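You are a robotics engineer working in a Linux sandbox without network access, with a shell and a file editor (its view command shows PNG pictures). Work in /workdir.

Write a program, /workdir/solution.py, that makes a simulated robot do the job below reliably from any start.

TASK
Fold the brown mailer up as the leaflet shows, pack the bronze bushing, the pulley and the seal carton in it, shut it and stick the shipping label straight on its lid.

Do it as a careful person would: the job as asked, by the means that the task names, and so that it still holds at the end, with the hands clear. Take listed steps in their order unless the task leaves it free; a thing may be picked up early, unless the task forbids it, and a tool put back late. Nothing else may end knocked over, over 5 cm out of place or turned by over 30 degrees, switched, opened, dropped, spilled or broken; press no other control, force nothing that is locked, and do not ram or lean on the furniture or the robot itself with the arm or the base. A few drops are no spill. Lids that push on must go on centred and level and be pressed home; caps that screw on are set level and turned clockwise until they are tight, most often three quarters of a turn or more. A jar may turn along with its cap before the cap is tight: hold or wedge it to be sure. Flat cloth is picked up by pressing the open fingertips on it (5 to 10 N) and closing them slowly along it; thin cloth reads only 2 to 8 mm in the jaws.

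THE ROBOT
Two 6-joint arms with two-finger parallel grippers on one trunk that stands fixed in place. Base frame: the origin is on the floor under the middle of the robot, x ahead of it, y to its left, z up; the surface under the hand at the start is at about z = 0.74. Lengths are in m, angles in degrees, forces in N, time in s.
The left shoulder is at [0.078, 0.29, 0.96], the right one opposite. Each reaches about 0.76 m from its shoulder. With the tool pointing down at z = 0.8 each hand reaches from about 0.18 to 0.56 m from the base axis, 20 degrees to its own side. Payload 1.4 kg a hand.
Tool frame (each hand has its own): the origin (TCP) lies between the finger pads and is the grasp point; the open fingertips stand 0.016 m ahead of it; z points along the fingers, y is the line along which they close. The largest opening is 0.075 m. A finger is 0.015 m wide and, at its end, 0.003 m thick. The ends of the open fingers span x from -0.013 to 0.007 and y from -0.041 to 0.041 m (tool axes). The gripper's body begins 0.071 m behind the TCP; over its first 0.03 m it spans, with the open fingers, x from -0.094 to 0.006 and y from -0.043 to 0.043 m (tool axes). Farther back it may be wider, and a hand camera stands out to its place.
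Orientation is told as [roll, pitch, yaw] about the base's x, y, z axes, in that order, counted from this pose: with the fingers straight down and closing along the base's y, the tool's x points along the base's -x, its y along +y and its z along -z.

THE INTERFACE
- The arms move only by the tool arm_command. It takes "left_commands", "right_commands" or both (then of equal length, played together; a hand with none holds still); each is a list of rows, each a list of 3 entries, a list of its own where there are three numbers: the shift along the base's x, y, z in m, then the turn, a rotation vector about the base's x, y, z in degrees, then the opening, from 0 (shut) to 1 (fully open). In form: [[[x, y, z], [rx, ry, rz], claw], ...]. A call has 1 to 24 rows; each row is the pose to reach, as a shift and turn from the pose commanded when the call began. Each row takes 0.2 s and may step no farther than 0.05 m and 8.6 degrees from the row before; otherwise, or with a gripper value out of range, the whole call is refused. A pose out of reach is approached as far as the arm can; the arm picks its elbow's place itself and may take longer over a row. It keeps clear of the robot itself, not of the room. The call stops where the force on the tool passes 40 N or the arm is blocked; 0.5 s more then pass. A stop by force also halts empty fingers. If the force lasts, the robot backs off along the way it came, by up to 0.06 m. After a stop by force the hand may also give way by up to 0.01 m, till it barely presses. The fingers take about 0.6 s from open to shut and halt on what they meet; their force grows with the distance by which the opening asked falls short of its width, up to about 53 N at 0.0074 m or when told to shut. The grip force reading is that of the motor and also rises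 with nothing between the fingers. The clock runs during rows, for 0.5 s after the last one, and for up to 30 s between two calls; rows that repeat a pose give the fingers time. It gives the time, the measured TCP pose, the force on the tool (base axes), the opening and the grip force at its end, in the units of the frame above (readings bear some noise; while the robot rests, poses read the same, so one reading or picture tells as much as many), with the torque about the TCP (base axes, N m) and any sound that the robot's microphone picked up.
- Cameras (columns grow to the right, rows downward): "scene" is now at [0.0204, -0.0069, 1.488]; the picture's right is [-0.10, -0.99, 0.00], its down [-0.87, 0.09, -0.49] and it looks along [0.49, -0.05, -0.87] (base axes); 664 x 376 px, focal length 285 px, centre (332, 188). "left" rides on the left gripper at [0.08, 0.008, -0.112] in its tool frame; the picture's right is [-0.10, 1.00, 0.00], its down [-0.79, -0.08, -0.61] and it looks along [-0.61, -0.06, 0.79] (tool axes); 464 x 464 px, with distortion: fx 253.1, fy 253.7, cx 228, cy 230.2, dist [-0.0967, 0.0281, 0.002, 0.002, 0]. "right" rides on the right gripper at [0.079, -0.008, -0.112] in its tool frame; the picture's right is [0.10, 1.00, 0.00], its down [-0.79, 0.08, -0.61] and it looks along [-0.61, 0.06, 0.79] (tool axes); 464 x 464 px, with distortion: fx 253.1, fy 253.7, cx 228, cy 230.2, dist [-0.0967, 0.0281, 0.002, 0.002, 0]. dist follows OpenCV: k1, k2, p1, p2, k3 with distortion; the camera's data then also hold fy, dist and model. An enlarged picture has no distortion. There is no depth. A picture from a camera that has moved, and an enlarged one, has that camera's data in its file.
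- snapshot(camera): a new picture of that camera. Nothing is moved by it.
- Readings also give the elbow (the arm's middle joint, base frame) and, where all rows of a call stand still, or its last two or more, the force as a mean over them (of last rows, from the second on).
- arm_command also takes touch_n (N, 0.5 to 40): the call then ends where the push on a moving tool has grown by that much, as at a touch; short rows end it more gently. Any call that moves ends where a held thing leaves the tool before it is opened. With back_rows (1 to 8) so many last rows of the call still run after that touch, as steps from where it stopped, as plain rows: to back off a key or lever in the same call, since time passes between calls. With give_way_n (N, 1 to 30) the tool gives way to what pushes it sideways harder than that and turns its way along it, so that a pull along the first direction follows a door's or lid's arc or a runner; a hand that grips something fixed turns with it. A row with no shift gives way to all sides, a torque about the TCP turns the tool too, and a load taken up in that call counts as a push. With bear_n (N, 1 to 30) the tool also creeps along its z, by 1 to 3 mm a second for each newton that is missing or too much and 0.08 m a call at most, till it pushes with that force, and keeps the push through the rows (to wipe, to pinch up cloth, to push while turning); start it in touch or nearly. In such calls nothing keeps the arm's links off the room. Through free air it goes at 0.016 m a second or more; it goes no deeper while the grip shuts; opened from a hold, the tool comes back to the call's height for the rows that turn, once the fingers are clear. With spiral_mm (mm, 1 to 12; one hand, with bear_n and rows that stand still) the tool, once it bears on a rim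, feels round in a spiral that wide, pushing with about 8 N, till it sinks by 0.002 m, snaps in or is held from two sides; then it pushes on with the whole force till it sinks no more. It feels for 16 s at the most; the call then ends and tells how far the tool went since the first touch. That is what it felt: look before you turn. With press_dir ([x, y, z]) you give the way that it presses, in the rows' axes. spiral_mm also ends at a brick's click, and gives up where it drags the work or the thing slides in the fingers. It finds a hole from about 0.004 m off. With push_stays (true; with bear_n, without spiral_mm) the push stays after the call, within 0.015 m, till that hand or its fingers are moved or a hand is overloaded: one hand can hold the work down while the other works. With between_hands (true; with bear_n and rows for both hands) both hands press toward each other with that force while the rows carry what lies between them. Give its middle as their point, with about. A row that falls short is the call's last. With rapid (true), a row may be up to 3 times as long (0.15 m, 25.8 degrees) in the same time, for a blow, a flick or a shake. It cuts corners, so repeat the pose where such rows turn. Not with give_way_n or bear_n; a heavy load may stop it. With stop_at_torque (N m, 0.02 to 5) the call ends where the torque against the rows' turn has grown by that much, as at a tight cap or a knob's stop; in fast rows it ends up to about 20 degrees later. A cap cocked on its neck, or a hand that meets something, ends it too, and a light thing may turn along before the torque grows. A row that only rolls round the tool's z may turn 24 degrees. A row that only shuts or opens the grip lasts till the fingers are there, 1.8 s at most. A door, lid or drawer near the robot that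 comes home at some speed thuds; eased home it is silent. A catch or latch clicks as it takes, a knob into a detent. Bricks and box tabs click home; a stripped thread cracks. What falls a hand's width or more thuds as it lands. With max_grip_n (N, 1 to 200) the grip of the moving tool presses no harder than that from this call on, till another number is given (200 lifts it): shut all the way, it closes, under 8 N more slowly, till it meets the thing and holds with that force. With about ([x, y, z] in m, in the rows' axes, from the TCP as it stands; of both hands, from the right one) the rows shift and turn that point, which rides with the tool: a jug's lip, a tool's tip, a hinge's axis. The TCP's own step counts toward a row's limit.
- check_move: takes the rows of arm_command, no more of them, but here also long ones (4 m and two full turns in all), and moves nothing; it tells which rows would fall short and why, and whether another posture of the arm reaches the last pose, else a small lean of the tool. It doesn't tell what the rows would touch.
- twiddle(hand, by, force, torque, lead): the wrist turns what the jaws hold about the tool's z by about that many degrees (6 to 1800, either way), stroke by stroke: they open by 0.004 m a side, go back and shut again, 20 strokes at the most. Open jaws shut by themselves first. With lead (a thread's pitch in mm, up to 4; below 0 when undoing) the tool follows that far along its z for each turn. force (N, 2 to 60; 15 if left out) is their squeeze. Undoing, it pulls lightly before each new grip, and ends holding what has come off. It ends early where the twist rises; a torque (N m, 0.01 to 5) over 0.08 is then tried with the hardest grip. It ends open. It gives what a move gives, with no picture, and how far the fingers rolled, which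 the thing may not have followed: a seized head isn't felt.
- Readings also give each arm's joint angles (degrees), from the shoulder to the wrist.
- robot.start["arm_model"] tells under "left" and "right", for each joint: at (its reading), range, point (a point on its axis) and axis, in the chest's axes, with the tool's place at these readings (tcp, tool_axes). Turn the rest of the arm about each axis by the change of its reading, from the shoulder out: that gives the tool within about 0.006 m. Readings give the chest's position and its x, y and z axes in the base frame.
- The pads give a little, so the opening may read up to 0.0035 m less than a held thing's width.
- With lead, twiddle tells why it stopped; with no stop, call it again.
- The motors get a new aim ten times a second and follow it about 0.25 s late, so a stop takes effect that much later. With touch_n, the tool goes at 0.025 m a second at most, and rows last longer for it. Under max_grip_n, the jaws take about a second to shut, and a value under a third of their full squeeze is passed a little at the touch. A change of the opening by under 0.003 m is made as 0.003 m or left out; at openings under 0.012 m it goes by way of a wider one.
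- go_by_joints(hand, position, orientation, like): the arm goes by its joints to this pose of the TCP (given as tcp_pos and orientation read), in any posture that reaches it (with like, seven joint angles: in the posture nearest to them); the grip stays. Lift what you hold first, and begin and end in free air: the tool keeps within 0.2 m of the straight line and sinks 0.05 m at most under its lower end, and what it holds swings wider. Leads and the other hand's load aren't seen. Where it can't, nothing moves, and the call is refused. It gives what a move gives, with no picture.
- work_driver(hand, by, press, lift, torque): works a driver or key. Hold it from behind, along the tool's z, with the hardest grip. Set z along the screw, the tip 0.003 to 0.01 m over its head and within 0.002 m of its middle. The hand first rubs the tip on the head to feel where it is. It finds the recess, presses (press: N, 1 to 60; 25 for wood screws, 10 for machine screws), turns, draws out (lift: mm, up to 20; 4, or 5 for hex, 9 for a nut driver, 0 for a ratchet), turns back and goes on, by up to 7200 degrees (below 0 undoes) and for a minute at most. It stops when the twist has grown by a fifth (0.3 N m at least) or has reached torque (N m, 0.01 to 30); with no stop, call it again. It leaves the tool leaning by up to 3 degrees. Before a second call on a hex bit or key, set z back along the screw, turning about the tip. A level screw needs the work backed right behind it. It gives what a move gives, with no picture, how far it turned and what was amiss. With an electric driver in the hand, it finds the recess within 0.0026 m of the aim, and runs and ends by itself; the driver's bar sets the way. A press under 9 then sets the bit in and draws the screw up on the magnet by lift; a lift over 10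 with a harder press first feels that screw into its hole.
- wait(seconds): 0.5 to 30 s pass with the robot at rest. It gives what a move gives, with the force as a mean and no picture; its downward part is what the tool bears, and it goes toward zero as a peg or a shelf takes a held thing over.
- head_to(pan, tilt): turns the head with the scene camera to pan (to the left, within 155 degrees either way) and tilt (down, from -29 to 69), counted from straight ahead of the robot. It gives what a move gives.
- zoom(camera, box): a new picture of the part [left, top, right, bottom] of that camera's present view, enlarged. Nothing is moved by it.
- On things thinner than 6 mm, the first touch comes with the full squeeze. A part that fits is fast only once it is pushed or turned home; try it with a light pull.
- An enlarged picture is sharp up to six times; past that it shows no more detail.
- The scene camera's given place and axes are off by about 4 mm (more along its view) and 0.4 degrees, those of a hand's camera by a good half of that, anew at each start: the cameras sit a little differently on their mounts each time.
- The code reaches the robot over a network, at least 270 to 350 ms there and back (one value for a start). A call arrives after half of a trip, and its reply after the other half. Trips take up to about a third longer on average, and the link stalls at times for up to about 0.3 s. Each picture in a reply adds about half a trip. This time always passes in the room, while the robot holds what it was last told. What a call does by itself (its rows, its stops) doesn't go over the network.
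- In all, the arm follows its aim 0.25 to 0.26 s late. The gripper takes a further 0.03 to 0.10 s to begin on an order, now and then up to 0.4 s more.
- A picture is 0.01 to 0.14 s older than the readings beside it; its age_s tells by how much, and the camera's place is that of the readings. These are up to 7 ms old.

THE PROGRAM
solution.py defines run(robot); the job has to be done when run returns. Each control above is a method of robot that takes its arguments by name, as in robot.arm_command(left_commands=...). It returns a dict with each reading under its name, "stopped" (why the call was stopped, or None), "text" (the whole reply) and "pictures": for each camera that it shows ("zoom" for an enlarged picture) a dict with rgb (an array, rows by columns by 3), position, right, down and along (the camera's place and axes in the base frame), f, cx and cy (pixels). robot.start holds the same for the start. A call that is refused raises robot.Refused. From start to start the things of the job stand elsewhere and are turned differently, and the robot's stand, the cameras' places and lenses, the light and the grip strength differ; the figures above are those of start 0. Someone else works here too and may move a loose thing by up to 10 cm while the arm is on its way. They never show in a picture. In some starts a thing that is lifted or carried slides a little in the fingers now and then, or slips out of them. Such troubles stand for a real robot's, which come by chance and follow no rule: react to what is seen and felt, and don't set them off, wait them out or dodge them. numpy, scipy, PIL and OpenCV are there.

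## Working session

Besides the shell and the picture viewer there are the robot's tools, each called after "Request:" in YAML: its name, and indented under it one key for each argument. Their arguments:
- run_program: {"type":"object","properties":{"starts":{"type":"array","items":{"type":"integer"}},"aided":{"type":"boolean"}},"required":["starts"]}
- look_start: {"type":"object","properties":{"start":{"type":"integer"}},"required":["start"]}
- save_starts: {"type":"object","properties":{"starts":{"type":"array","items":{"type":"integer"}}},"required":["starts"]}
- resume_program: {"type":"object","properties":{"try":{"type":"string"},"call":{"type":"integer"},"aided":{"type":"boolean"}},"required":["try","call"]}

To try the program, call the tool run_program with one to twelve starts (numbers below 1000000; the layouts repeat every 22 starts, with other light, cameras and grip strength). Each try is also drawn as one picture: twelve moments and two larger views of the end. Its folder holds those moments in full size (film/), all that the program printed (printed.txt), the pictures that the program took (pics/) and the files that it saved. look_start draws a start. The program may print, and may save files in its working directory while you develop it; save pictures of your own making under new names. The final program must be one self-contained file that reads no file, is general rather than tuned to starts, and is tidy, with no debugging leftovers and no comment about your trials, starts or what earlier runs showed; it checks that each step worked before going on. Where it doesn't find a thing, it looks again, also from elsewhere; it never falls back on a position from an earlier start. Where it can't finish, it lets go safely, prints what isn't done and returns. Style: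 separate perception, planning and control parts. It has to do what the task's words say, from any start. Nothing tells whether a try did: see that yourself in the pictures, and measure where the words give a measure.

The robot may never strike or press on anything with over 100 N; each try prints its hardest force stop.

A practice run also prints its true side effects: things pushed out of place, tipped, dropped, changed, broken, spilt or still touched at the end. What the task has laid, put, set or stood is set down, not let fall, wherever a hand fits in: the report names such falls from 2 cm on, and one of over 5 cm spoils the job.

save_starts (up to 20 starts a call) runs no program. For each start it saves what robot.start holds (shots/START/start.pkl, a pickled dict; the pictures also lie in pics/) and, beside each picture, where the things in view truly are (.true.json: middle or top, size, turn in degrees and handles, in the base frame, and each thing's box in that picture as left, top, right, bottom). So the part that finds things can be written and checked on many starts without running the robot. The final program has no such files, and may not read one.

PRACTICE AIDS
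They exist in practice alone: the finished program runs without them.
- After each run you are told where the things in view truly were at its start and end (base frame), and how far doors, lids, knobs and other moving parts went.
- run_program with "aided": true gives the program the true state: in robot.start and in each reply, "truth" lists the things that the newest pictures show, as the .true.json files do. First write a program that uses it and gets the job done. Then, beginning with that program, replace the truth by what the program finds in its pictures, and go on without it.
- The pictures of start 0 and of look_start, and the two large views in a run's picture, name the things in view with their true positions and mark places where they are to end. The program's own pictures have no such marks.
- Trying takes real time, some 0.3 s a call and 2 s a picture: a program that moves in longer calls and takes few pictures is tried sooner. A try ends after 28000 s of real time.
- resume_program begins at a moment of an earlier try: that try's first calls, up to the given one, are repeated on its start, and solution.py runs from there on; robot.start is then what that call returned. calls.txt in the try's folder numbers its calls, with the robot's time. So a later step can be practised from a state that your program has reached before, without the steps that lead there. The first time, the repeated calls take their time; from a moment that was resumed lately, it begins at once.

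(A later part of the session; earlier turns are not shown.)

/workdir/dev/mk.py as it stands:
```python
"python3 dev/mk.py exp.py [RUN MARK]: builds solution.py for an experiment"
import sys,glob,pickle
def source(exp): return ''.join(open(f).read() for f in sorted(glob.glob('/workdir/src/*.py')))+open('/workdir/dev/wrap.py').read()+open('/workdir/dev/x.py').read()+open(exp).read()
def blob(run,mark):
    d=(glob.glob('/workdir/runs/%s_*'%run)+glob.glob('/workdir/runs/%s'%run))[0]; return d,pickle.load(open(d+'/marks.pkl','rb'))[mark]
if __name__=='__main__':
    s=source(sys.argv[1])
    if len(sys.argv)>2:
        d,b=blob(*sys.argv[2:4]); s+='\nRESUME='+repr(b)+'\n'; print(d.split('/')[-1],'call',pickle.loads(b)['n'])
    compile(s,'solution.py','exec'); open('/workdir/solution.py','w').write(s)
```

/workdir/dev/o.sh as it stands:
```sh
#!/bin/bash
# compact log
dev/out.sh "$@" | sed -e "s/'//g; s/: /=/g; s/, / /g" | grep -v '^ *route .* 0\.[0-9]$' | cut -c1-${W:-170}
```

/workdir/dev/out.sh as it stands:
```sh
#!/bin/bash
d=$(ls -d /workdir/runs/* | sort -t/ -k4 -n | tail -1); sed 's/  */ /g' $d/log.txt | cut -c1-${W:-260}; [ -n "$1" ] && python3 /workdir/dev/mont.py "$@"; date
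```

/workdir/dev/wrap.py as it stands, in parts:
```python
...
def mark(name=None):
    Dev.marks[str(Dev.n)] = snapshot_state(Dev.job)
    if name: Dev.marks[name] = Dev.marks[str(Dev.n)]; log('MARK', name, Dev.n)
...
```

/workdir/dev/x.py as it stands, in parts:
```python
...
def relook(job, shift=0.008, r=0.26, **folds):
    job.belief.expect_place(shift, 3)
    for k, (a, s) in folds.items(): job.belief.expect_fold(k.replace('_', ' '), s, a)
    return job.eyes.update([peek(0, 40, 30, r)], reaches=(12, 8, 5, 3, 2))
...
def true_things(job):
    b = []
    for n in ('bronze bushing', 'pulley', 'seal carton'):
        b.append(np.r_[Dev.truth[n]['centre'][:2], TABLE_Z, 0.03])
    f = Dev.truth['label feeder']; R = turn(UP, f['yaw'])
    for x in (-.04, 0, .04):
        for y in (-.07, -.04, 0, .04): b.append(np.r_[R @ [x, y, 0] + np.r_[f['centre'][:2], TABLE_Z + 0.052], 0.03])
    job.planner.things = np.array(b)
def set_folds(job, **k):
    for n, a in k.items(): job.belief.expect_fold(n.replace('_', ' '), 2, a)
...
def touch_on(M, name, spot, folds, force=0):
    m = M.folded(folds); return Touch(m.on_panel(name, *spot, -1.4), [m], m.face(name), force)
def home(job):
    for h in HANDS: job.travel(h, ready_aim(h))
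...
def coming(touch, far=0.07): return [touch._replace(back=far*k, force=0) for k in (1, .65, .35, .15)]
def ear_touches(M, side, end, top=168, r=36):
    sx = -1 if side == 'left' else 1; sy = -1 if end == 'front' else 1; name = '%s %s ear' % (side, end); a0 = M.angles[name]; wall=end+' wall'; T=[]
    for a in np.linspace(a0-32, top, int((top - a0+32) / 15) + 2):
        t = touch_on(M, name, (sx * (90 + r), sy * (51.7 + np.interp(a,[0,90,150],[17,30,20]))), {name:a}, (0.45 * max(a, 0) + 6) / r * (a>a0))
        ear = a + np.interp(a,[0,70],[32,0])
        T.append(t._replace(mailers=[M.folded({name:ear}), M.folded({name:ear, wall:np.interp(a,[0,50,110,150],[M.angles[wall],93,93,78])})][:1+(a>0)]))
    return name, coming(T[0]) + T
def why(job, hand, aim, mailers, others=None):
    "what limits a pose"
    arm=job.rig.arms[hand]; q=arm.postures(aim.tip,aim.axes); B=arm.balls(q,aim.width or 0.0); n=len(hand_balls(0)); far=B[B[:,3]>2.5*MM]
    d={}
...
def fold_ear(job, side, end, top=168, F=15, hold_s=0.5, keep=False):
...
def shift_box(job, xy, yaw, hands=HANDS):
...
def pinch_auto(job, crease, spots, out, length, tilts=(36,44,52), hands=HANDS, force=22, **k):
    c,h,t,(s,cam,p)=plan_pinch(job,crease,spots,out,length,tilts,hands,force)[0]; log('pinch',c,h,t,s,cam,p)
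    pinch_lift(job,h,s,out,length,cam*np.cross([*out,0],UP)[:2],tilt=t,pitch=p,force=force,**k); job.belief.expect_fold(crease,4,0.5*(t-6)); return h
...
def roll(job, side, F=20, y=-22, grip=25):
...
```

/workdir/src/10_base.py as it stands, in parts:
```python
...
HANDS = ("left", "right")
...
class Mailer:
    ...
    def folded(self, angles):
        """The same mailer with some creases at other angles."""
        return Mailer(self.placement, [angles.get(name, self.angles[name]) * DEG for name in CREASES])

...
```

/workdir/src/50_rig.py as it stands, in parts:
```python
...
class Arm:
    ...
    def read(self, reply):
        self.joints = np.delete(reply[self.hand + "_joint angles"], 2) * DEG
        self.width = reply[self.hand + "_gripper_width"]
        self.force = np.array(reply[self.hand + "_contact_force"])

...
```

```bash
cd /workdir && for r in 048 049 050 051 052; do d=$(ls -d runs/${r}_*); echo "== $d"; sed 's/  */ /g' $d/log.txt | grep -n "'lW': [0-9][0-9]\|MARK\|stroke" | cut -c1-200 | head -8; done; sed 's/  */ /g' runs/051_*/log.txt | cut -c1-170 | grep -v "route" | head -40; tail -c 1500 runs/051_*/solution.py | head -c 0; grep -a -A12 "^def exp" runs/051_*/solution.py | cut -c1-220 | grep -v "^RESUME"; grep -a -A12 "^def exp" runs/052_*/solution.py | cut -c1-220 | grep -v "^RESUME";  grep -a -A12 "^def exp" runs/050_*/solution.py | cut -c1-220 | grep -v "^RESUME"
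```

```text
== runs/048_start5
1:left back ear stroke 1.5084596826858492
15: #147 [0.377, 0.043, 0.741] -58.0 0 {'bw': 80, 'fw': 96, 'lbe': 172, 'lW': 57, 'rbe': -40, 'rfe': -45}
17: #148 [0.377, 0.043, 0.741] -58.0 0 {'bw': 80, 'fw': 96, 'lbe': 172, 'lW': 57, 'rbe': -40, 'rfe': -45}
20:MARK leftback 150
21:left front ear stroke 4.923039870160762
== runs/049_start5
1:left front ear stroke 3.9856894439979085
17:MARK leftfront 160
20:MARK leftears 164
21:right back ear stroke 5.618656154995734
40:MARK rightback 178
41:right front ear stroke 3.885781112164543
49: #185 [0.388, 0.05, 0.741] -65.0 0 {'bw': 83, 'fw': 97, 'lbe': 95, 'lfe': 5, 'lW': 57, 'lT': 1, 'rfe': -45}
56: #190 [0.399, 0.056, 0.741] -57.0 0 {'bw': 83, 'fw': 97, 'lbe': 95, 'lfe': 5, 'lW': 57, 'lT': 1, 'rfe': 10}
== runs/050_start5
10:left back ear stroke 0.5918612333045031
21: #156 [0.374, 0.046, 0.741] -58.0 0 {'bw': 93, 'fw': 96, 'lbe': 60, 'lfe': -45, 'lW': 74, 'rbe': -42, 'rfe': -45}
23: #157 [0.374, 0.046, 0.741] -58.0 0 {'bw': 80, 'fw': 96, 'lbe': 168, 'lfe': -45, 'lW': 80, 'rbe': -42, 'rfe': -45}
25: #160 rest [0.374, 0.046, 0.741] -58.0 0 {'bw': 80, 'fw': 96, 'lbe': 94, 'lfe': -45, 'lW': 44, 'rbe': -42, 'rfe': -45}
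26:MARK leftback 160
33:left front ear stroke 9.179868927420983
48: #179 rest [0.374, 0.046, 0.741] -58.0 0 {'bw': 80, 'fw': 81, 'lbe': 94, 'lfe': 97, 'lW': 44, 'rbe': -42, 'rfe': -45}
49:MARK leftfront 179
== runs/051_start5
5: #223 gripped [0.375, 0.046, 0.741] -58.0 0 {'bw': 80, 'fw': 81, 'lbe': 94, 'lfe': 97, 'lW': 43, 'l': -30, 'rfe': 98}
7: #224 moved [0.379, 0.103, 0.744] -90.0 1 {'bw': 80, 'fw': 88, 'lbe': 94, 'lfe': 97, 'lW': 43, 'l': -30, 'rfe': 98}
8: #226 free [0.38, 0.103, 0.741] -90.0 0 {'bw': 81, 'fw': 88, 'lbe': 94, 'lfe': 97, 'lW': 43, 'l': -30, 'rfe': 98, 'tf': 17}
11: #229 pic0 scene fit 0.87 [389.2 103.7] -90.1 {'fw': 90, 'bw': 80, 'l': -31, 'tf': 17, 'lfe': 97, 'lbe': 93, 'lW': 42, 'rfe': 98, 'rbe': -38}
12:MARK shifted 229
16:right back ear stroke 1.2694103337503344
32:MARK rightback 243
35: #247 pic1 scene fit 0.79 [389.3 103.8] -90.1 {'fw': 90, 'bw': 70, 'l': -30, 'tf': 17, 'lfe': 97, 'lbe': 93, 'lW': 43, 'rfe': 98, 'rbe': 96}
== runs/052_start5
11:MARK trimmed 259
21: #272 pic1 scene fit 0.87 [389.1 103.7] -90.3 {'fw': 89, 'bw': 87, 'l': -30, 'tf': 17, 'lfe': 97, 'lbe': 94, 'lW': 43, 'rfe': 98, 'rbe': 96, 'rI': 12}
22:MARK pinched 272
34:MARK entry 279
35: #280 [0.38, 0.102, 0.741] -90.0 0 {'bw': 87, 'fw': 88, 'lbe': 94, 'lfe': 96, 'lW': 42, 'rI': 12}
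39: #282 [0.38, 0.102, 0.741] -90.0 0 {'bw': 87, 'fw': 88, 'lbe': 94, 'lfe': 96, 'lW': 42, 'rbe': 96, 'rfe': 97}
41: #283 [0.38, 0.102, 0.741] -90.0 0 {'bw': 87, 'fw': 88, 'lbe': 94, 'lfe': 96, 'lW': 42, 'rbe': 96, 'rfe': 97}
45:MARK open 285
shift 0.0 left -40 -1 0
 l tip [-39.2 -51.6 36.6] lag [-0.8 -0.1 3.4] F [-0.3 -0.4 1. ] w 40.1
 l tip [-39.7 -51.3 36.6] lag [-0.2 -0.4 3.4] F [-0.9 -0.5 1.1] w 16.0
 #223 gripped [0.375, 0.046, 0.741] -58.0 0 {'bw': 80, 'fw': 81, 'lbe': 94, 'lfe': 97, 'lW': 43, 'l': -30, 'rfe': 98}
 l tip [-106.6 12.4 40.2] lag [ 3.5 -1.9 -0.2] F [ 0.6 -0.7 1. ] w 2.5
 #224 moved [0.379, 0.103, 0.744] -90.0 1 {'bw': 80, 'fw': 88, 'lbe': 94, 'lfe': 97, 'lW': 43, 'l': -30, 'rfe': 98}
 #226 free [0.38, 0.103, 0.741] -90.0 0 {'bw': 81, 'fw': 88, 'lbe': 94, 'lfe': 97, 'lW': 43, 'l': -30, 'rfe': 98, 'tf': 17}
 #229 pic0 scene fit 0.87 [389.2 103.7] -90.1 {'fw': 90, 'bw': 80, 'l': -31, 'tf': 17, 'lfe': 97, 'lbe': 93, 'lW': 42, 'rfe': 98, 'rbe': -38}
MARK shifted 229
hold 0.11835663525911641
 [-55. 16. 4.] lean 15 to -168 cam [-0.9 -0.2 -0.3]
right back ear stroke 1.2694103337503344
 [133. 99. 43.] lean 50 to 7 cam [ 0. -1. 0.1]
 [115. 86. 15.] lean 50 to 7 cam [ 0. -1. 0.1]
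 [124. 43. 24.] lean 39 to 0 cam [-0.6 -0.6 0.5]
 [87. 24. 32.] lean 29 to -40 cam [-0.8 -0.6 0.1]
 [55. 43. 21.] lean 33 to -72 cam [-0.8 -0.5 -0.2]
 r tip [98.7 94.2 14.9] lag [ 0.1 0.3 -1. ] F [ 1.3 -5.3 0.8] w 0.0
 #237 [0.38, 0.103, 0.741] -90.0 0 {'bw': 81, 'fw': 88, 'lbe': 94, 'lfe': 97, 'rbe': -38}
 #238 [0.38, 0.103, 0.741] -90.0 0 {'bw': 89, 'lbe': 94, 'lfe': 97, 'rbe': 28, 'rfe': 98}
 r tip [125. 42. 19.3] lag [-1.1 0.7 4.3] F [-0.2 4. -1.3] w 0.0
 #239 [0.38, 0.103, 0.741] -90.0 0 {'bw': 89, 'fw': 88, 'lbe': 94, 'lfe': 97, 'rbe': 89, 'rfe': 98}
 r tip [96.4 22.7 31. ] lag [-1.1 0.7 2. ] F [ 1. 2.5 -1.3] w 0.0
 #240 [0.38, 0.103, 0.741] -90.0 0 {'bw': 65, 'fw': 88, 'lbe': 94, 'lfe': 97, 'l': -30, 'rbe': 171, 'rfe': 98}
 r tip [50.8 54.4 30.8] lag [ 3.7 -11.3 -10.1] F [ 2.9 -2.7 1.5] w 0.0
 #243 rest [0.38, 0.103, 0.741] -90.0 0 {'bw': 70, 'fw': 88, 'lbe': 94, 'lfe': 97, 'rbe': 96}
MARK rightback 243
 #247 pic1 scene fit 0.79 [389.3 103.8] -90.1 {'fw': 90, 'bw': 70, 'l': -30, 'tf': 17, 'lfe': 97, 'lbe': 93, 'lW': 43, 'rfe': 98, 'rbe': 96}
MARK ears 247
pinch 5.1 right 36 (163, -25) 1 30
 hover r tip [194.4 -25.6 6.6] lag [-0.1 0.6 0.3] F [ 0.7 -1. 1.8] w 74.9
 #251 EXTRA {'right hand out of reach, approached as far as the arm can': "row 6 (row 6: the arm would meet the robot's body; short by 0.008 m and 2.0 degrees)"}
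 pinch_lift
 rig.move(hand, at(-3, w0, place), Aim(push=down), step=3 * MM, hold=1); show(hand, 'pressed')
 ~~~~~~~~^^^^^^^^^^^^^^^^^^^^^^^^^^^^^^^^^^^^^^^^^^^^^^^^^^^^^^^^^^^^^^
 File "solution.py", line 918, in move
 return self.move_together({hand: aims}, **options)
 ~~~~~~~~~~~~~~~~~~^^^^^^^^^^^^^^^^^^^^^^^^^
 File "solution.py", line 915, in move_together
 return self.play({hand: rows[hand][1:] for hand in paths}, hold, **options)
def exp_rot(rotation_vector):
    return cv2.Rodrigues(np.array(rotation_vector, float))[0]


def log_rot(matrix):
    return Rotation.from_matrix(matrix).as_rotvec()


def turn(axis, degrees):
    return exp_rot(unit(axis) * degrees * DEG)


def tool_axes(along, camera_side):
--
def exp(job):
    set_folds(job,right_back_ear=-42,left_lid_wing=43)
    shift_box(job,(.39,.10),-90); home(job); relook(job,right_back_ear=(-42,5)); mark('shifted')
    fold_ear(job,'right','back'); home(job); relook(job); mark('ears')
    pinch_auto(job,'right inner wall',[(163,y) for y in (-25,25)],(1,0),62.6,hands=('right',)); home(job); relook(job); mark('pinched')
    roll(job,'right'); home(job); peek(0,0,30,.15); mark('rolled')

def exp_rot(rotation_vector):
    return cv2.Rodrigues(np.array(rotation_vector, float))[0]


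def log_rot(matrix):
    return Rotation.from_matrix(matrix).as_rotvec()


def turn(axis, degrees):
    return exp_rot(unit(axis) * degrees * DEG)


def tool_axes(along, camera_side):
--
def exp(job):
    hold_for(job,'left',-60); nudge(job,'right','back wall',82,97,z=35,hold_s=2); job.let_go('left'); home(job); mark('trimmed')
    if 'DRY' in globals(): set_folds(job,back_wall=88)
    pinch_auto(job,'right inner wall',[(163,y) for y in (-25,25)],(1,0),62.6,tilts=(36,),force=18); home(job); relook(job); mark('pinched')
    roll(job,'right'); home(job); peek(0,0,30,.15); mark('rolled')

def exp_rot(rotation_vector):
    return cv2.Rodrigues(np.array(rotation_vector, float))[0]


def log_rot(matrix):
    return Rotation.from_matrix(matrix).as_rotvec()


def turn(axis, degrees):
    return exp_rot(unit(axis) * degrees * DEG)


def tool_axes(along, camera_side):
--
def exp(job):
    for side in HANDS:
        fold_ear(job,side,'back',keep=True)
        fold_ear(job,side,'front')
        home(job); peek(0,0,30,.15); mark(side+'ears')
```

```bash
cd /workdir && cat > dev/e22.py <<'EOF'
def exp(job):
    true_things(job)
    shift_box(job,(.385,.135),-90); home(job); relook(job); mark('shifted')
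    for side in HANDS:
        fold_ear(job,side,'back',keep=True)
        if 'DRY' in globals(): set_folds(job,back_wall=80)
        fold_ear(job,side,'front')
        if 'DRY' in globals(): set_folds(job,front_wall=80)
        home(job); relook(job); mark(side+'ears')
EOF
time python3 dev/dry.py dev/e22.py 047 front 2>&1 | cut -c1-150 | grep -v "route.* 0\.[0-9]$" | head -70
```

```text
shift 0.0 left -40 -1 0
hold 0.5885626983744949
       [ 56. -18.   7.] lean 39 to 34 cam [ 0.5  0.7 -0.6]
nudge 0.17397748142611985
       [-56.  35.  46.] lean 31 to -125 cam [ 1.  -0.1  0.3]
left back ear stroke 0.11205716028531404
       [-117.   94.   62.] lean 22 to 163 cam [ 0.3 -0.9  0.2]
       [-117.   78.   19.] lean 22 to 163 cam [ 0.7 -0.6  0.3]
       [-126.   34.   20.] lean 22 to 163 cam [0.9 0.  0.3]
       [-86.  14.  25.] lean 16 to -165 cam [ 1.  -0.   0.3]
       [-58.  40.  19.] lean 31 to -125 cam [ 1.  -0.1  0.3]
   ! 162 ['left'] 9 rows gap 38 margin 20 low 48 [array([  3.3,  29.5, 137. ,  -9.7,  75.5,  97.9])]
   ! 163 ['left'] 11 rows gap 37 margin 20 low 48 [array([ -4. ,  31.9, 118.1,  30.8,  75.7,  87.1])]
left front ear stroke 0.630107383061196
       [-91. -99.  61.] lean 13 to -80 cam [ 1.  0. -0.]
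       [-109.  -83.   17.] lean 6 to -132 cam [ 1.  -0.   0.1]
       [-130.  -42.   22.] lean 0 to 0 cam [ 1. -0.  0.]
       [-95. -16.  31.] lean 11 to 142 cam [1.  0.  0.2]
       [-58. -41.  20.] lean 26 to 130 cam [1.  0.  0.3]
       [-58. -41.  20.] lean 26 to 130 cam [1.  0.  0.3]
   ! 170 ['left'] 10 rows gap 32 margin 22 low 55 [array([  3.2,  42.1, 106.8,  55.2,  74. ,  90.9])]
   ! 171 ['left'] 11 rows gap 32 margin 22 low 55 [array([ -0.7,  31.7, 115.1,  44.2,  82.6,  89.6])]
hold 0.09315811445629338
       [-57. -12.   4.] lean 13 to -136 cam [-0.7 -0.7 -0.2]
right back ear stroke 2.0135413157561013
       [131.  99.  43.] lean 50 to 7 cam [ 0.  -1.   0.1]
       [112.  88.  15.] lean 50 to 7 cam [ 0.  -1.   0.1]
       [125.  48.  22.] lean 39 to 0 cam [-0.5 -0.8  0.4]
       [93. 23. 33.] lean 35 to -20 cam [-0.7 -0.6  0.3]
       [54. 43. 21.] lean 38 to -53 cam [-0.8 -0.6  0. ]
       [54. 43. 21.] lean 38 to -53 cam [-0.8 -0.6  0. ]
right front ear stroke 1.0295764339128168
       [ 98. -93.  58.] lean 9 to 5 cam [ 0.6  0.8 -0.1]
       [108. -87.  14.] lean 9 to 5 cam [ 0.6  0.8 -0.1]
       [122. -49.  25.] lean 21 to 25 cam [ 0.5  0.8 -0.3]
       [ 91. -22.  33.] lean 54 to 28 cam [ 0.4  0.4 -0.8]
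       [ 55. -43.  21.] lean 54 to 28 cam [ 0.4  0.4 -0.8]
       [ 55. -43.  21.] lean 54 to 28 cam [ 0.4  0.4 -0.8]
ok 197
real	0m17.914s
user	0m23.819s
sys	0m1.315s
```

```bash
cd /workdir && python3 dev/mk.py dev/e22.py 047 front
```

```text
047_start5 call 137
```

Request:
resume_program:
  try: "047_start5"
  call: 137
  aided: true

```text
start 5: the program ran to its end; ended at 561 s after 78 calls; force stops 0; side effects: none; picture: runs/067_start5/film.png
truly, at the start (base frame, m): brown mailer middle [0.353, 0.16, 0.741], turned -91.0 degrees; bronze bushing middle [0.293, 0.471, 0.749], turned 61.0 degrees; brown mailer inside top [0.357, 0.16, 0.743], turned -91.0 degrees; pulley middle [0.457, 0.446, 0.748], turned 45.0 degrees; seal carton middle [0.604, 0.357, 0.748], turned 109.0 degrees; shipping label middle [0.375, -0.267, 0.815], turned -94.0 degrees; label feeder middle [0.423, -0.27, 0.777], turned -94.0 degrees; brown mailer left front ear middle [0.274, 0.275, 0.741], turned to -0.0 degrees (shut 90.0, open 0.0); brown mailer left outer wall middle [0.356, 0.285, 0.741], turned to -0.0 degrees (shut 90.0, open 0.0); brown mailer left wall top middle [0.357, 0.32, 0.741], turned to -0.0 degrees (shut 90.0, open 0.0); brown mailer left inner wall middle [0.358, 0.354, 0.741], turned to -0.0 degrees (shut 90.0, open 0.0); brown mailer front wall middle [0.27, 0.162, 0.741], turned to 0.0 degrees (shut 90.0, open 0.0); brown mailer left back ear middle [0.437, 0.271, 0.741], turned to 0.0 degrees (shut 90.0, open 0.0); brown mailer back wall middle [0.436, 0.158, 0.741], turned to -0.0 degrees (shut 90.0, open 0.0); brown mailer right front ear middle [0.269, 0.05, 0.741], turned to -0.0 degrees (shut 90.0, open 0.0); brown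 mailer left lid wing middle [0.52, 0.261, 0.741], turned to 0.0 degrees (shut 90.0, open 0.0)
truly, at the end (base frame, m): brown mailer middle [0.375, 0.135, 0.741], turned -90.0 degrees; bronze bushing middle [0.293, 0.471, 0.749], turned 61.0 degrees; brown mailer inside top [0.379, 0.135, 0.743], turned -90.0 degrees; pulley middle [0.457, 0.446, 0.748], turned 45.0 degrees; seal carton middle [0.604, 0.357, 0.748], turned 109.0 degrees; shipping label middle [0.375, -0.267, 0.815], turned -94.0 degrees; brown mailer left front ear middle [0.339, 0.223, 0.776], turned to 96.4 degrees (shut 90.0, open 0.0); brown mailer left lid wing middle [0.467, 0.24, 0.843], turned to 1.3 degrees (shut 90.0, open 0.0); label feeder middle [0.423, -0.27, 0.777], turned -94.0 degrees; brown mailer left inner wall middle [0.375, 0.329, 0.742], turned to 0.0 degrees (shut 90.0, open 0.0); brown mailer left wall top middle [0.375, 0.295, 0.742], turned to -0.0 degrees (shut 90.0, open 0.0); brown mailer left outer wall middle [0.375, 0.261, 0.742], turned to 0.0 degrees (shut 90.0, open 0.0); brown mailer left back ear middle [0.447, 0.241, 0.769], turned to -44.8 degrees (shut 90.0, open 0.0); brown mailer front wall middle [0.317, 0.136, 0.772], turned to 78.1 degrees (shut 90.0, open 0.0); brown mailer lid middle [0.467, 0.135, 0.843], turned to -28.8 degrees (shut 90.0, open 0.0); brown mailer tuck flap middle [0.505, 0.135, 0.909], turned to 21.8 degrees (shut 90.0, open 0.0)
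truly, parts that move: brown mailer left front ear turns from 90 (shut) to 0 (open) degrees: -0 at the start, -78.9 to 172 on the way, 96.4 at the end; brown mailer left outer wall turns from 90 (shut) to 0 (open) degrees: -0 at the start, -0 to -0 on the way, 0 at the end; brown mailer left wall top turns from 90 (shut) to 0 (open) degrees: -0 at the start, -0 to -0 on the way, -0 at the end; brown mailer left inner wall turns from 90 (shut) to 0 (open) degrees: -0 at the start, -0 to -0 on the way, 0 at the end; brown mailer front wall turns from 90 (shut) to 0 (open) degrees: 0 at the start, 0 to 161.5 on the way, 78.1 at the end; brown mailer left back ear turns from 90 (shut) to 0 (open) degrees: 0 at the start, -81.5 to 0.1 on the way, -44.8 at the end; brown mailer back wall turns from 90 (shut) to 0 (open) degrees: -0 at the start, -0 to 159.5 on the way, 80.9 at the end; brown mailer right front ear turns from 90 (shut) to 0 (open) degrees: -0 at the start, -78.9 to 172 on the way, 96.7 at the end
```

```bash
cd /workdir && W=150 dev/o.sh 3 440 all | grep -v "lean\| tip "
```

```text
shift 0.0 left -40 -1 0
 #143 gripped [0.372 0.044 0.742] -58.0 0 {bw=90 fw=89 lbe=-36 lfe=-45 lW=1 l=-29 rfe=-45}
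 #144 moved [0.375 0.135 0.743] -90.0 1 {bw=90 fw=88 lbe=-36 lfe=-45 lW=1 l=-29 rfe=-45}
 #146 free [0.375 0.135 0.741] -90.0 0 {bw=90 fw=88 lbe=-36 lfe=-45 lW=1 l=-29 rfe=-45 tf=22}
 #149 pic0 scene fit 0.72 [384.5 136.4] -89.9 {fw=89 bw=91 l=-29 tf=18 lfe=-45 lbe=-35 rfe=-46 rbe=-42}
MARK shifted 149
hold 0.5929299084231627
nudge 0.17297305729929358
 #159 nudged [0.375 0.135 0.741] -90.0 0 {bw=80 fw=88 lbe=-36 lW=1 l=-29 rbe=-42 rfe=-45}
 #160 [0.375 0.135 0.741] -90.0 0 {bw=80 fw=88 lbe=-36 lfe=-45 lW=1 rbe=-42 rfe=-45}
left back ear stroke 1.8617746267005237
 #166 [0.375 0.135 0.741] -90.0 0 {bw=83 fw=88 lbe=-82 lW=1 rbe=-42 rfe=-45}
 #167 [0.375 0.135 0.741] -90.0 0 {fw=88 lbe=-45 lW=1 rbe=-42 rfe=-45}
 #168 [0.375 0.135 0.741] -90.0 0 {fw=88 lbe=-45 lfe=-45 lW=1 rbe=-42 rfe=-45}
 #169 [0.375 0.135 0.741] -90.0 0 {bw=81 fw=88 lbe=-45 lW=1 l=-29 rbe=-42 rfe=-45}
 #172 rest [0.375 0.135 0.741] -90.0 0 {bw=81 fw=88 lbe=-45 lW=1 rbe=-42 rfe=-45}
MARK leftback 172
left front ear stroke 0.5424768639398225
 #176 [0.375 0.135 0.741] -90.0 0 {bw=81 fw=88 lfe=-45 rbe=-42 rfe=-45}
 #177 [0.375 0.135 0.741] -90.0 0 {bw=81 fw=92 lfe=13 rbe=-42 rfe=-45}
 #178 [0.375 0.135 0.741] -90.0 0 {bw=81 fw=93 lfe=66 rbe=-42 rfe=-45}
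 #179 [0.375 0.135 0.741] -90.0 0 {bw=81 fw=81 lbe=-45 lfe=172 rbe=-42 rfe=-45}
 #182 rest [0.375 0.136 0.741] -90.0 0 {bw=81 fw=81 lfe=96 lW=1 rbe=-42 rfe=-45}
MARK leftfront 182
 #186 pic1 scene fit 0.85 [384.6 136.9] -90.0 {fw=83 bw=81 l=-29 tf=18 lfe=97 lbe=-45 lW=2 rfe=-45 rbe=-41}
MARK leftears 186
hold 0.10581407765251459
right back ear stroke 0.8939606619322653
 #192 [0.375 0.136 0.741] -90.0 0 {bw=81 fw=81 lbe=-45 lfe=96 rbe=-40}
 #193 [0.375 0.136 0.741] -90.0 0 {bw=85 fw=81 lbe=-45 lfe=96 rbe=26}
 #194 [0.375 0.136 0.741] -90.0 0 {bw=88 fw=81 lbe=-45 lfe=96 rbe=77}
 #195 [0.375 0.136 0.741] -90.0 0 {bw=81 fw=81 lbe=-45 lfe=96 l=-29 rbe=172}
 #198 rest [0.375 0.136 0.741] -90.0 0 {bw=81 fw=81 lbe=-45 lfe=96 rbe=96}
MARK rightback 198
right front ear stroke 0.8447690665256746
 #205 [0.375 0.135 0.741] -90.0 0 {bw=81 fw=81 lbe=-45 lfe=96 lW=1 rfe=-45}
 #206 [0.375 0.135 0.741] -90.0 0 {bw=81 fw=93 lbe=-45 lfe=96 rbe=96 rfe=16}
 #207 [0.375 0.135 0.741] -90.0 0 {bw=81 fw=93 lbe=-45 lfe=96 rbe=96 rfe=52}
 #208 [0.375 0.136 0.741] -90.0 0 {bw=81 fw=71 lbe=-45 lfe=96 rbe=96 rfe=172}
 #211 rest [0.375 0.135 0.741] -90.0 0 {bw=81 fw=78 lbe=-45 lfe=96 rbe=96 rfe=97}
MARK rightfront 211
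 #215 pic2 scene fit 0.85 [384.7 136.9] -90.0 {fw=79 bw=81 l=-29 tf=18 lfe=96 lbe=-44 lW=2 rfe=97 rbe=96}
MARK rightears 215
calls 215 real 230 s
/workdir/runs/067_start5 4
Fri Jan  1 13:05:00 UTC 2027
```

```bash
cd /workdir && W=170 dev/o.sh | sed -n 5,30p
```

```text
 l tip [-136.7 27.6 39.8] lag [ 2.2 -1. 0.2] F [ 0.4 -0.6 1.3] w 2.7
 #144 moved [0.375 0.135 0.743] -90.0 1 {bw=90 fw=88 lbe=-36 lfe=-45 lW=1 l=-29 rfe=-45}
 #146 free [0.375 0.135 0.741] -90.0 0 {bw=90 fw=88 lbe=-36 lfe=-45 lW=1 l=-29 rfe=-45 tf=22}
 #149 pic0 scene fit 0.72 [384.5 136.4] -89.9 {fw=89 bw=91 l=-29 tf=18 lfe=-45 lbe=-35 rfe=-46 rbe=-42}
MARK shifted 149
hold 0.5929299084231627
 [ 55. -15. 7.] lean 37 to 1 cam [ 0.8 -0.1 -0.6]
nudge 0.17297305729929358
 [-56. 35. 46.] lean 31 to -125 cam [ 1. -0.1 0.3]
 #159 nudged [0.375 0.135 0.741] -90.0 0 {bw=80 fw=88 lbe=-36 lW=1 l=-29 rbe=-42 rfe=-45}
 l tip [-55. 54.7 43.6] lag [0.9 6.2 3.3] F [-0.6 -5.8 1.4] w 0.0
 #160 [0.375 0.135 0.741] -90.0 0 {bw=80 fw=88 lbe=-36 lfe=-45 lW=1 rbe=-42 rfe=-45}
left back ear stroke 1.8617746267005237
 [-140. 90. 39.] lean 58 to -175 cam [ 0. -1. -0.1]
 [-117. 85. 14.] lean 48 to 177 cam [ 0.2 -0.9 0.3]
 [-123. 42. 23.] lean 37 to 170 cam [ 0.6 -0.6 0.5]
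 [-85. 21. 30.] lean 34 to -157 cam [ 0.9 -0.1 0.5]
 [-57. 44. 21.] lean 34 to -157 cam [ 0.9 -0.1 0.5]
 l tip [-100.2 93.1 11.2] lag [-1.2 -0.1 2.1] F [-0.2 -1.3 1.3] w 0.0
 #166 [0.375 0.135 0.741] -90.0 0 {bw=83 fw=88 lbe=-82 lW=1 rbe=-42 rfe=-45}
 #167 [0.375 0.135 0.741] -90.0 0 {fw=88 lbe=-45 lW=1 rbe=-42 rfe=-45}
 l tip [-120.1 37. 20.8] lag [-3.2 4.7 2.5] F [-0.3 4.2 -1.3] w 0.0
 #168 [0.375 0.135 0.741] -90.0 0 {fw=88 lbe=-45 lfe=-45 lW=1 rbe=-42 rfe=-45}
 l tip [-89.5 17.7 32.2] lag [-5. 3.7 0.5] F [-1.5 2.4 -1.6] w 0.0
 #169 [0.375 0.135 0.741] -90.0 0 {bw=81 fw=88 lbe=-45 lW=1 l=-29 rbe=-42 rfe=-45}
 l tip [-58.2 50.8 24.8] lag [ 1.5 -7.3 -4. ] F [-0.2 -5. 1.7] w 0.0
```

View /workdir/tmp/a.png

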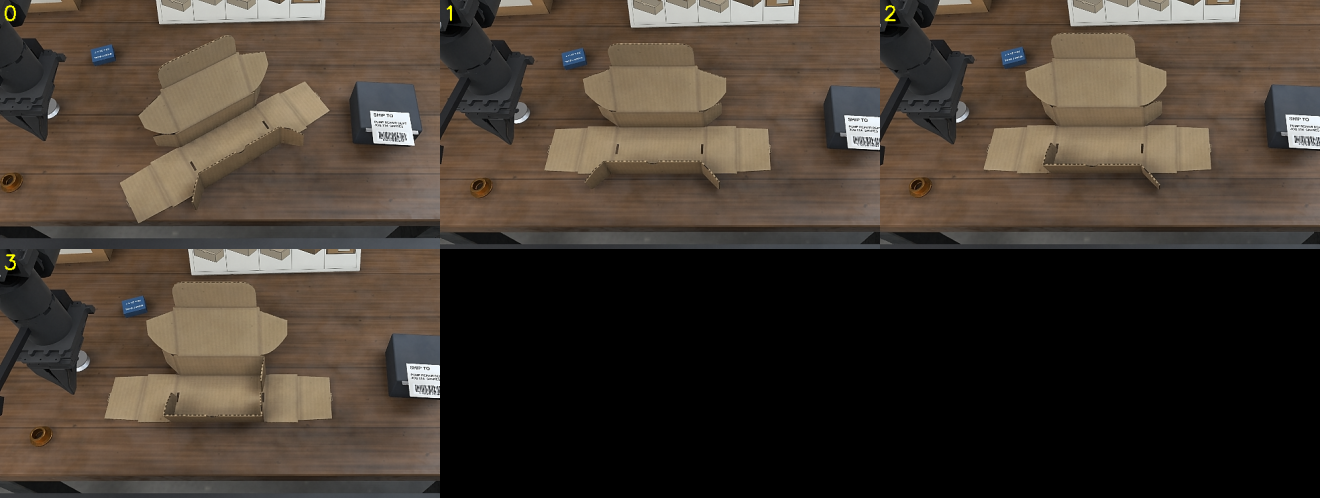

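```bash
cd /workdir && python3 - <<'EOF'
import re
s=open('dev/x.py').read()
a=s.index('def ear_touches'); b=s.index('def why')
s=s[:a]+'''def ear_touches(M, side, end, top=168, r=36):
    sx = -1 if side == 'left' else 1; sy = -1 if end == 'front' else 1; name = '%s %s ear' % (side, end); a0 = M.angles[name]; wall=end+' wall'; T=[]
    for a,rr in ((a0-38,50),(a0-22,42)):
        t = touch_on(M, name, (sx * (90 + rr), sy * (51.7 + 17)), {name:a}); T.append(t._replace(mailers=[M,M.folded({name:a0-(10 if rr>45 else 0),wall:M.angles[wall]-4})]))
    for a in np.linspace(a0-4, top, int((top - a0) / 15) + 2):
        t = touch_on(M, name, (sx * (90 + r), sy * (51.7 + np.interp(a,[0,90,150],[17,30,20]))), {name:a}, (0.45 * max(a, 0) + 6) / r * (a>a0))
        ear = a + np.interp(a,[0,70],[25,0])
        T.append(t._replace(mailers=[M.folded({name:ear}), M.folded({name:ear, wall:np.interp(a,[0,50,110,150],[M.angles[wall],93,93,78])})][:1+(a>0)]))
    return name, coming(T[0]) + T
'''+s[b:]
open('dev/x.py','w').write(s)
EOF
cat > dev/e23.py <<'EOF'
def exp(job):
    true_things(job)
    fold_ear(job,'left','back'); home(job); relook(job); mark('ears')
    pinch_auto(job,'right inner wall',[(163,-28),(163,28)],(1,0),62.6); home(job); relook(job,0.003); mark('pinched')
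    roll(job,'right'); home(job); relook(job); mark('rolled')
EOF
time python3 dev/dry.py dev/e23.py 067 rightears 2>&1 | cut -c1-150 | grep -v "route.* 0\.[0-9]$" | head -70
```

```text
hold 0.20270456996059827
       [ 55. -15.   4.] lean 17 to 11 cam [ 1.  -0.1 -0.3]
left back ear stroke 2.6821237648047394
       [-132.  101.   36.] lean 58 to -175 cam [ 0.2 -1.   0.2]
       [-112.   89.   14.] lean 48 to 178 cam [ 0.2 -0.9  0.3]
       [-125.   48.   21.] lean 37 to 170 cam [ 0.4 -0.8  0.4]
       [-94.  21.  32.] lean 34 to -157 cam [ 0.9 -0.1  0.5]
       [-57.  43.  21.] lean 34 to -157 cam [ 0.9 -0.1  0.5]
       [-57.  43.  21.] lean 34 to -157 cam [ 0.9 -0.1  0.5]
   ! 224 ['left'] 8 rows gap 37 margin 27 low 35 [array([ -3.3,  38.1, 121.8,  11.4,  59.2,  91. ])]
   ! 225 ['left'] 9 rows gap 37 margin 27 low 35 [array([ -9.6,  39.2, 110.8,  38. ,  63.1,  80.2])]
pinch 7.3 right 36 (163, -28) 1 20
roll 0.48838630920011583 0.444719736702688
       [237. -23.   5.] lean 31 to 13 cam [ 0.3 -1.  -0. ]
       [197. -20.  47.] lean 31 to 13 cam [ 0.  -1.   0.1]
       [140. -21.  90.] lean 31 to 13 cam [ 0.  -1.   0.1]
       [ 91. -21.  86.] lean 9 to 5 cam [ 0. -1.  0.]
       [ 82. -19.  82.] lean 7 to -90 cam [ 0.  -1.  -0.1]
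hold 0.2934437749818652
       [-44.  15.   6.] lean 26 to -178 cam [-0.9 -0.  -0.4]
   ! 254 ['right'] 2 rows gap 39 margin 31 low 133 [array([46.8, 50.9, 69.7, 56.8, 94.5, 47. ])]
   ! 255 ['right'] 2 rows gap 33 margin 32 low 124 [array([47. , 52.2, 69.5, 55.6, 94.5, 47.2])]
   ! 256 ['right'] 8 rows gap 25 margin 33 low 89 [array([47.3, 56.1, 70.5, 50.7, 94.5, 47.6])]
   ! 257 ['right'] 1 rows gap 28 margin 38 low 88 [array([47.1, 55.6, 71.6, 50. , 94.5, 47.3])]
   ! 258 ['right'] 1 rows gap 28 margin 38 low 88 [array([47.1, 55.6, 71.6, 50. , 94.5, 47.3])]
   ! 259 ['right'] 5 rows gap 28 margin 35 low 88 [array([47.1, 53.7, 70.4, 53.2, 94.5, 47.3])]
   ! 260 ['right'] 1 rows gap 33 margin 35 low 108 [array([47.1, 53.7, 70.4, 53.2, 94.5, 47.3])]
   ! 261 ['right'] 14 rows gap 28 margin 35 low 79 [array([47.1, 55.9, 71.7, 49.7, 94.5, 47.3])]
   ! 262 ['right'] 5 rows gap 28 margin 35 low 86 [array([47.1, 53.7, 70.4, 53.2, 94.5, 47.3])]
   ! 263 ['right'] 1 rows gap 33 margin 35 low 108 [array([47.1, 53.7, 70.4, 53.2, 94.5, 47.3])]
   ! 264 ['right'] 16 rows gap 28 margin 35 low 77 [array([47.1, 55.9, 71.7, 49.7, 94.5, 47.3])]
   ! 265 ['right'] 5 rows gap 28 margin 35 low 86 [array([47.1, 53.7, 70.4, 53.2, 94.5, 47.3])]
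   ! 266 ['right'] 1 rows gap 33 margin 35 low 108 [array([47.1, 53.7, 70.4, 53.2, 94.5, 47.3])]
   ! 267 ['right'] 12 rows gap 28 margin 35 low 80 [array([47.1, 55.9, 71.7, 49.7, 94.5, 47.3])]
   ! 268 ['right'] 1 rows gap 28 margin 38 low 86 [array([47.1, 55.9, 71.7, 49.7, 94.5, 47.3])]
   ! 269 ['right'] 5 rows gap 32 margin 23 low 104 [array([46.9, 48.7, 63.8, 64.7, 94.5, 47.2])]
ok 272
real	0m9.914s
user	0m12.079s
sys	0m1.279s
```

```bash
cd /workdir && python3 dev/mk.py dev/e23.py 067 rightears
```

```text
067_start5 call 215
```

Request:
resume_program:
  try: "067_start5"
  call: 215
  aided: true

```text
start 5: the program ran to its end; ended at 685 s after 50 calls; force stops 0; side effects: mp box is still touched; mp box right side is still touched; mp box right inner is still touched; picture: runs/068_start5/film.png
truly, at the start (base frame, m): brown mailer middle [0.353, 0.16, 0.741], turned -91.0 degrees; bronze bushing middle [0.293, 0.471, 0.749], turned 61.0 degrees; brown mailer inside top [0.357, 0.16, 0.743], turned -91.0 degrees; pulley middle [0.457, 0.446, 0.748], turned 45.0 degrees; seal carton middle [0.604, 0.357, 0.748], turned 109.0 degrees; shipping label middle [0.375, -0.267, 0.815], turned -94.0 degrees; label feeder middle [0.423, -0.27, 0.777], turned -94.0 degrees; brown mailer left front ear middle [0.274, 0.275, 0.741], turned to -0.0 degrees (shut 90.0, open 0.0); brown mailer left outer wall middle [0.356, 0.285, 0.741], turned to -0.0 degrees (shut 90.0, open 0.0); brown mailer left wall top middle [0.357, 0.32, 0.741], turned to -0.0 degrees (shut 90.0, open 0.0); brown mailer left inner wall middle [0.358, 0.354, 0.741], turned to -0.0 degrees (shut 90.0, open 0.0); brown mailer front wall middle [0.27, 0.162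, 0.741], turned to 0.0 degrees (shut 90.0, open 0.0); brown mailer left back ear middle [0.437, 0.271, 0.741], turned to 0.0 degrees (shut 90.0, open 0.0); brown mailer back wall middle [0.436, 0.158, 0.741], turned to -0.0 degrees (shut 90.0, open 0.0); brown mailer right front ear middle [0.269, 0.05, 0.741], turned to -0.0 degrees (shut 90.0, open 0.0); brown mailer left lid wing middle [0.52, 0.261, 0.741], turned to 0.0 degrees (shut 90.0, open 0.0)
truly, at the end (base frame, m): brown mailer middle [0.375, 0.142, 0.741], turned -91.0 degrees; bronze bushing middle [0.293, 0.471, 0.749], turned 61.0 degrees; brown mailer inside top [0.379, 0.142, 0.743], turned -91.0 degrees; pulley middle [0.457, 0.446, 0.748], turned 45.0 degrees; brown mailer right front ear middle [0.338, 0.053, 0.776], turned to 89.4 degrees (shut 90.0, open 0.0); brown mailer right inner wall middle [0.374, 0.062, 0.779], turned to 111.7 degrees (shut 90.0, open 0.0); brown mailer right outer wall middle [0.374, 0.049, 0.773], turned to 89.6 degrees (shut 90.0, open 0.0); brown mailer right wall top middle [0.374, 0.051, 0.807], turned to 54.3 degrees (shut 90.0, open 0.0); brown mailer left back ear middle [0.415, 0.229, 0.777], turned to 96.0 degrees (shut 90.0, open 0.0); brown mailer left front ear middle [0.341, 0.23, 0.776], turned to 96.3 degrees (shut 90.0, open 0.0); brown mailer back wall middle [0.436, 0.141, 0.772], turned to 74.1 degrees (shut 90.0, open 0.0); brown mailer left outer wall middle [0.378, 0.267, 0.742], turned to 0.0 degrees (shut 90.0, open 0.0); brown mailer front wall middle [0.318, 0.143, 0.772], turned to 78.1 degrees (shut 90.0, open 0.0); brown mailer left wall top middle [0.378, 0.302, 0.742], turned to -0.0 degrees (shut 90.0, open 0.0); brown mailer lid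 middle [0.479, 0.14, 0.838], turned to -28.7 degrees (shut 90.0, open 0.0); brown mailer left lid wing middle [0.481, 0.245, 0.838], turned to 1.3 degrees (shut 90.0, open 0.0)
truly, parts that move: brown mailer left front ear turns from 90 (shut) to 0 (open) degrees: -0 at the start, -45 to 172 on the way, 96.3 at the end; brown mailer left outer wall turns from 90 (shut) to 0 (open) degrees: -0 at the start, -0 to -0 on the way, 0 at the end; brown mailer left wall top turns from 90 (shut) to 0 (open) degrees: -0 at the start, -0 to -0 on the way, -0 at the end; brown mailer left inner wall turns from 90 (shut) to 0 (open) degrees: -0 at the start, -0 to -0 on the way, 0 at the end; brown mailer front wall turns from 90 (shut) to 0 (open) degrees: 0 at the start, 0 to 96.4 on the way, 78.1 at the end; brown mailer left back ear turns from 90 (shut) to 0 (open) degrees: 0 at the start, -81.5 to 172 on the way, 96 at the end; brown mailer back wall turns from 90 (shut) to 0 (open) degrees: -0 at the start, -0 to 91.2 on the way, 74.1 at the end; brown mailer right front ear turns from 90 (shut) to 0 (open) degrees: -0 at the start, -45 to 172 on the way, 89.4 at the end
```

```bash
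cd /workdir && W=150 dev/o.sh 3 440 all | grep -v "lean" | sed 's/\[0\.[0-9]* 0\.[0-9]* 0\.74[0-9]\] -9[01]\.0 0//'
```

```text
hold 0.20270456996059827
left back ear stroke 2.6501040487411895
 l tip [-93.8 105.9 12. ] lag [ 0.3 -1. -0. ] F [-0.8 0.3 0.6] w 0.0
 #221  {bw=81 fw=78 lbe=-45 lW=1 rbe=96 rfe=97}
 #222  {bw=81 fw=78 lbe=26 lW=1 rbe=96 rfe=97}
 l tip [-124.5 47.3 17.7] lag [-1. 1.2 3.6] F [-2. 4.7 -1.5] w 0.0
 #223  {bw=88 fw=78 lbe=80 lfe=96 lW=1 rbe=96 rfe=97}
 l tip [-103.1 21.1 30.4] lag [0.2 1.6 1.8] F [-2.6 3.5 -1.1] w 0.0
 #224  {bw=72 fw=78 lbe=172 lfe=96 lW=1 rbe=96 rfe=97}
 l tip [-58.4 49.9 22.6] lag [ 1.7 -6.5 -1.8] F [-0.7 -3. 1.7] w 0.0
 #227 rest  {bw=72 fw=78 lbe=96 lfe=96 lW=1 rbe=96 rfe=97}
MARK leftback 227
 #231 pic0 scene fit 0.82 [384.7 136.9] -90.1 {fw=79 bw=72 l=-29 tf=18 lfe=96 lbe=95 lW=1 rfe=97 rbe=96}
MARK ears 231
pinch 3.9 left 36 (163 -28) 1 0
 hover l tip [194.5 -29.3 5. ] lag [-0.3 1.3 1.9] F [-0.7 -0.1 3.5] w 74.9
 pressed l tip [194.9 -32.5 6.2] lag [-0.6 4.5 -5.4] F [-6.8 -4.4 27.4] w 74.3
 pinched l tip [198.3 -31.5 6.8] lag [-4. 3.5 -6. ] F [-1.1 -0.4 28.6] w 63.8
 #239 lifted  {bw=72 fw=78 l=-29 rbe=96 rfe=96 rI=37}
 l tip [191.2 -28.6 24.5] lag [-3. 0.6 -2.9] F [ 2.3 -1.3 21.1] w 57.4
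 #242 rest  {bw=73 fw=78 l=-29 rbe=96 rfe=96 rI=15}
 #245 pic2 scene fit 0.80 [384.9 141.3] -91.1 {fw=80 bw=73 l=-29 tf=18 lfe=96 lbe=95 lW=1 rfe=97 rbe=96 rI=14}
MARK pinched 245
roll 0.5790207263920513 0.44334926457238705
hold 0.3040005961813288
 r tip [236.8 -20.4 6.3] lag [-0.6 -1. -0.9] F [1. 1.1 0. ] w 0.0
MARK entry 251
 #252  {bw=73 fw=78 lbe=96 lfe=96 l=-29 rI=14}
 r tip [222.9 -22.2 5. ] lag [-3.2 0.8 0.4] F [ 2.9 -3.1 1.5] w 0.0
 #253  {bw=73 fw=78 lbe=96 lfe=96 l=-29 rI=28 rT=6}
 r tip [214.4 -21.6 27. ] lag [-9.8 2.2 1.7] F [4.2 0.1 0.3] w 0.0
 #254  {bw=73 fw=78 lbe=96 lfe=96 rfe=96 rI=44 rO=11 rT=14}
 r tip [183.2 -21.2 66.2] lag [-1.6 0.8 0.4] F [ 1.3 0.2 -2. ] w 0.0
 #255  {bw=73 fw=78 lbe=96 lfe=96 rbe=96 rfe=96 rI=33 rO=64 rT=8}
 r tip [118.2 -20. 91.2] lag [ 1.3 -0.2 0.8] F [-0.5 3.9 0.2] w 0.0
 #256  {bw=73 fw=78 lbe=96 lfe=96 rbe=101 rfe=107 rI=30 rO=93 rT=7}
 r tip [ 83.5 -19.3 81.8] lag [-1.7 1.6 1.2] F [ 6.3 -2.5 2. ] w 0.0
 #257 open  {bw=73 fw=78 lbe=96 lfe=96 rbe=109 rfe=122 rI=33 rO=95 rT=9}
 r tip [ 98. -19.4 83.1] lag [ 1.7 -2.6 0. ] F [-2.2 2.5 2.1] w 35.9
MARK open 257
 #258 miss [ 3. -2. -2.]  {bw=73 fw=78 lbe=96 lfe=96 rbe=109 rfe=122 rI=42 rO=96 rT=17
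 r tip [ 92.2 -19.6 78. ] lag [ 2.8 -2.4 -2. ] F [ 5.7 -3.4 5. ] w 32.9
 #259 miss [ 7. -3. -0.]  {bw=73 fw=78 lbe=96 lfe=96 rbe=109 rfe=121 rI=42 rO=95 rT=50
 r tip [ 87.7 -19.2 69.3] lag [ 9.3 -4.5 -1.8] F [ 2. -0.2 5.9] w 32.9
 #260 miss [ 6. -2. -3.]  {bw=73 fw=78 lbe=96 lfe=96 rbe=111 rfe=120 rI=44 rO=95 rT=62
 r tip [ 88.2 -19.6 65.3] lag [13.4 -6.1 -5. ] F [-3.4 3.7 5. ] w 35.9
 #261 down  {bw=74 fw=78 lbe=96 lfe=96 rbe=112 rfe=120 rI=42 rO=95 rT=64}
 r tip [ 88.1 -19.4 63.9] lag [ 2.9 -2.6 -9.9] F [ 4.3 -2.7 6.1] w 38.8
 #262 down  {bw=74 fw=78 lbe=96 lfe=96 rbe=114 rfe=121 rI=44 rO=96 rT=64}
 r tip [ 82.9 -18.5 60.7] lag [ 5.1 -3.5 -16.7] F [ 3.9 -2.9 8.5] w 38.8
 #263 down  {bw=74 fw=78 lbe=96 lfe=96 rbe=97 rfe=97 rI=100 rO=92 rT=55}
 r tip [ 78.6 -16.5 20.7] lag [ 5.4 -5.5 -11.7] F [0.3 1. 5.1] w 31.4
MARK down 263
 #264 EXTRA {stopped=stopped in row 2 (right hand)=the held thing left the tool; the commanded pose is now the measured one}
^^^^^^^^^^^^^^^^^^^^^^^^^
 File "solution.py" line 1658 in go
 def go(tag,*a,**k)=rig.move(h,*a,may_slip=3,**k); ang(tag); show(h)
 ~~~~~~~~^^^^^^^^^^^^^^^^^^^^^
 File "solution.py" line 934 in move
 return self.move_together({hand=aims} **options)
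 ~~~~~~~~~~~~~~~~~~^^^^^^^^^^^^^^^^^^^^^^^^^
 File "solution.py" line 931 in move_together
 return self.play({hand=rows[hand][1:] for hand in paths} hold **options)
 ~~~~~~~~~^^^^^^^^^^^^^^^^^^^^^^^^^^^^^^^^^^^^^^^^^^^^^^^^^^^^^^^^^^^
 File "solution.py" line 1401 in play
 try=return _play(s rows hold **o)
 ~~~~~^^^^^^^^^^^^^^^^^^^^
 File "solution.py" line 884 in play
 return self.play(left 1 may_slip - 1 **options)
 ~~~~~~~~~^^^^^^^^^^^^^^^^^^^^^^^^^^^^^^^^^^
TypeError=play() takes from 2 to 3 positional arguments but 4 were given

 #264 failed  {bw=74 fw=78 lbe=96 lfe=96 rbe=90 rfe=90 rI=111 rO=90 rT=55}
calls 265 real 178 s
/workdir/runs/068_start5 5
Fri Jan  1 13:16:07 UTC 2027
```

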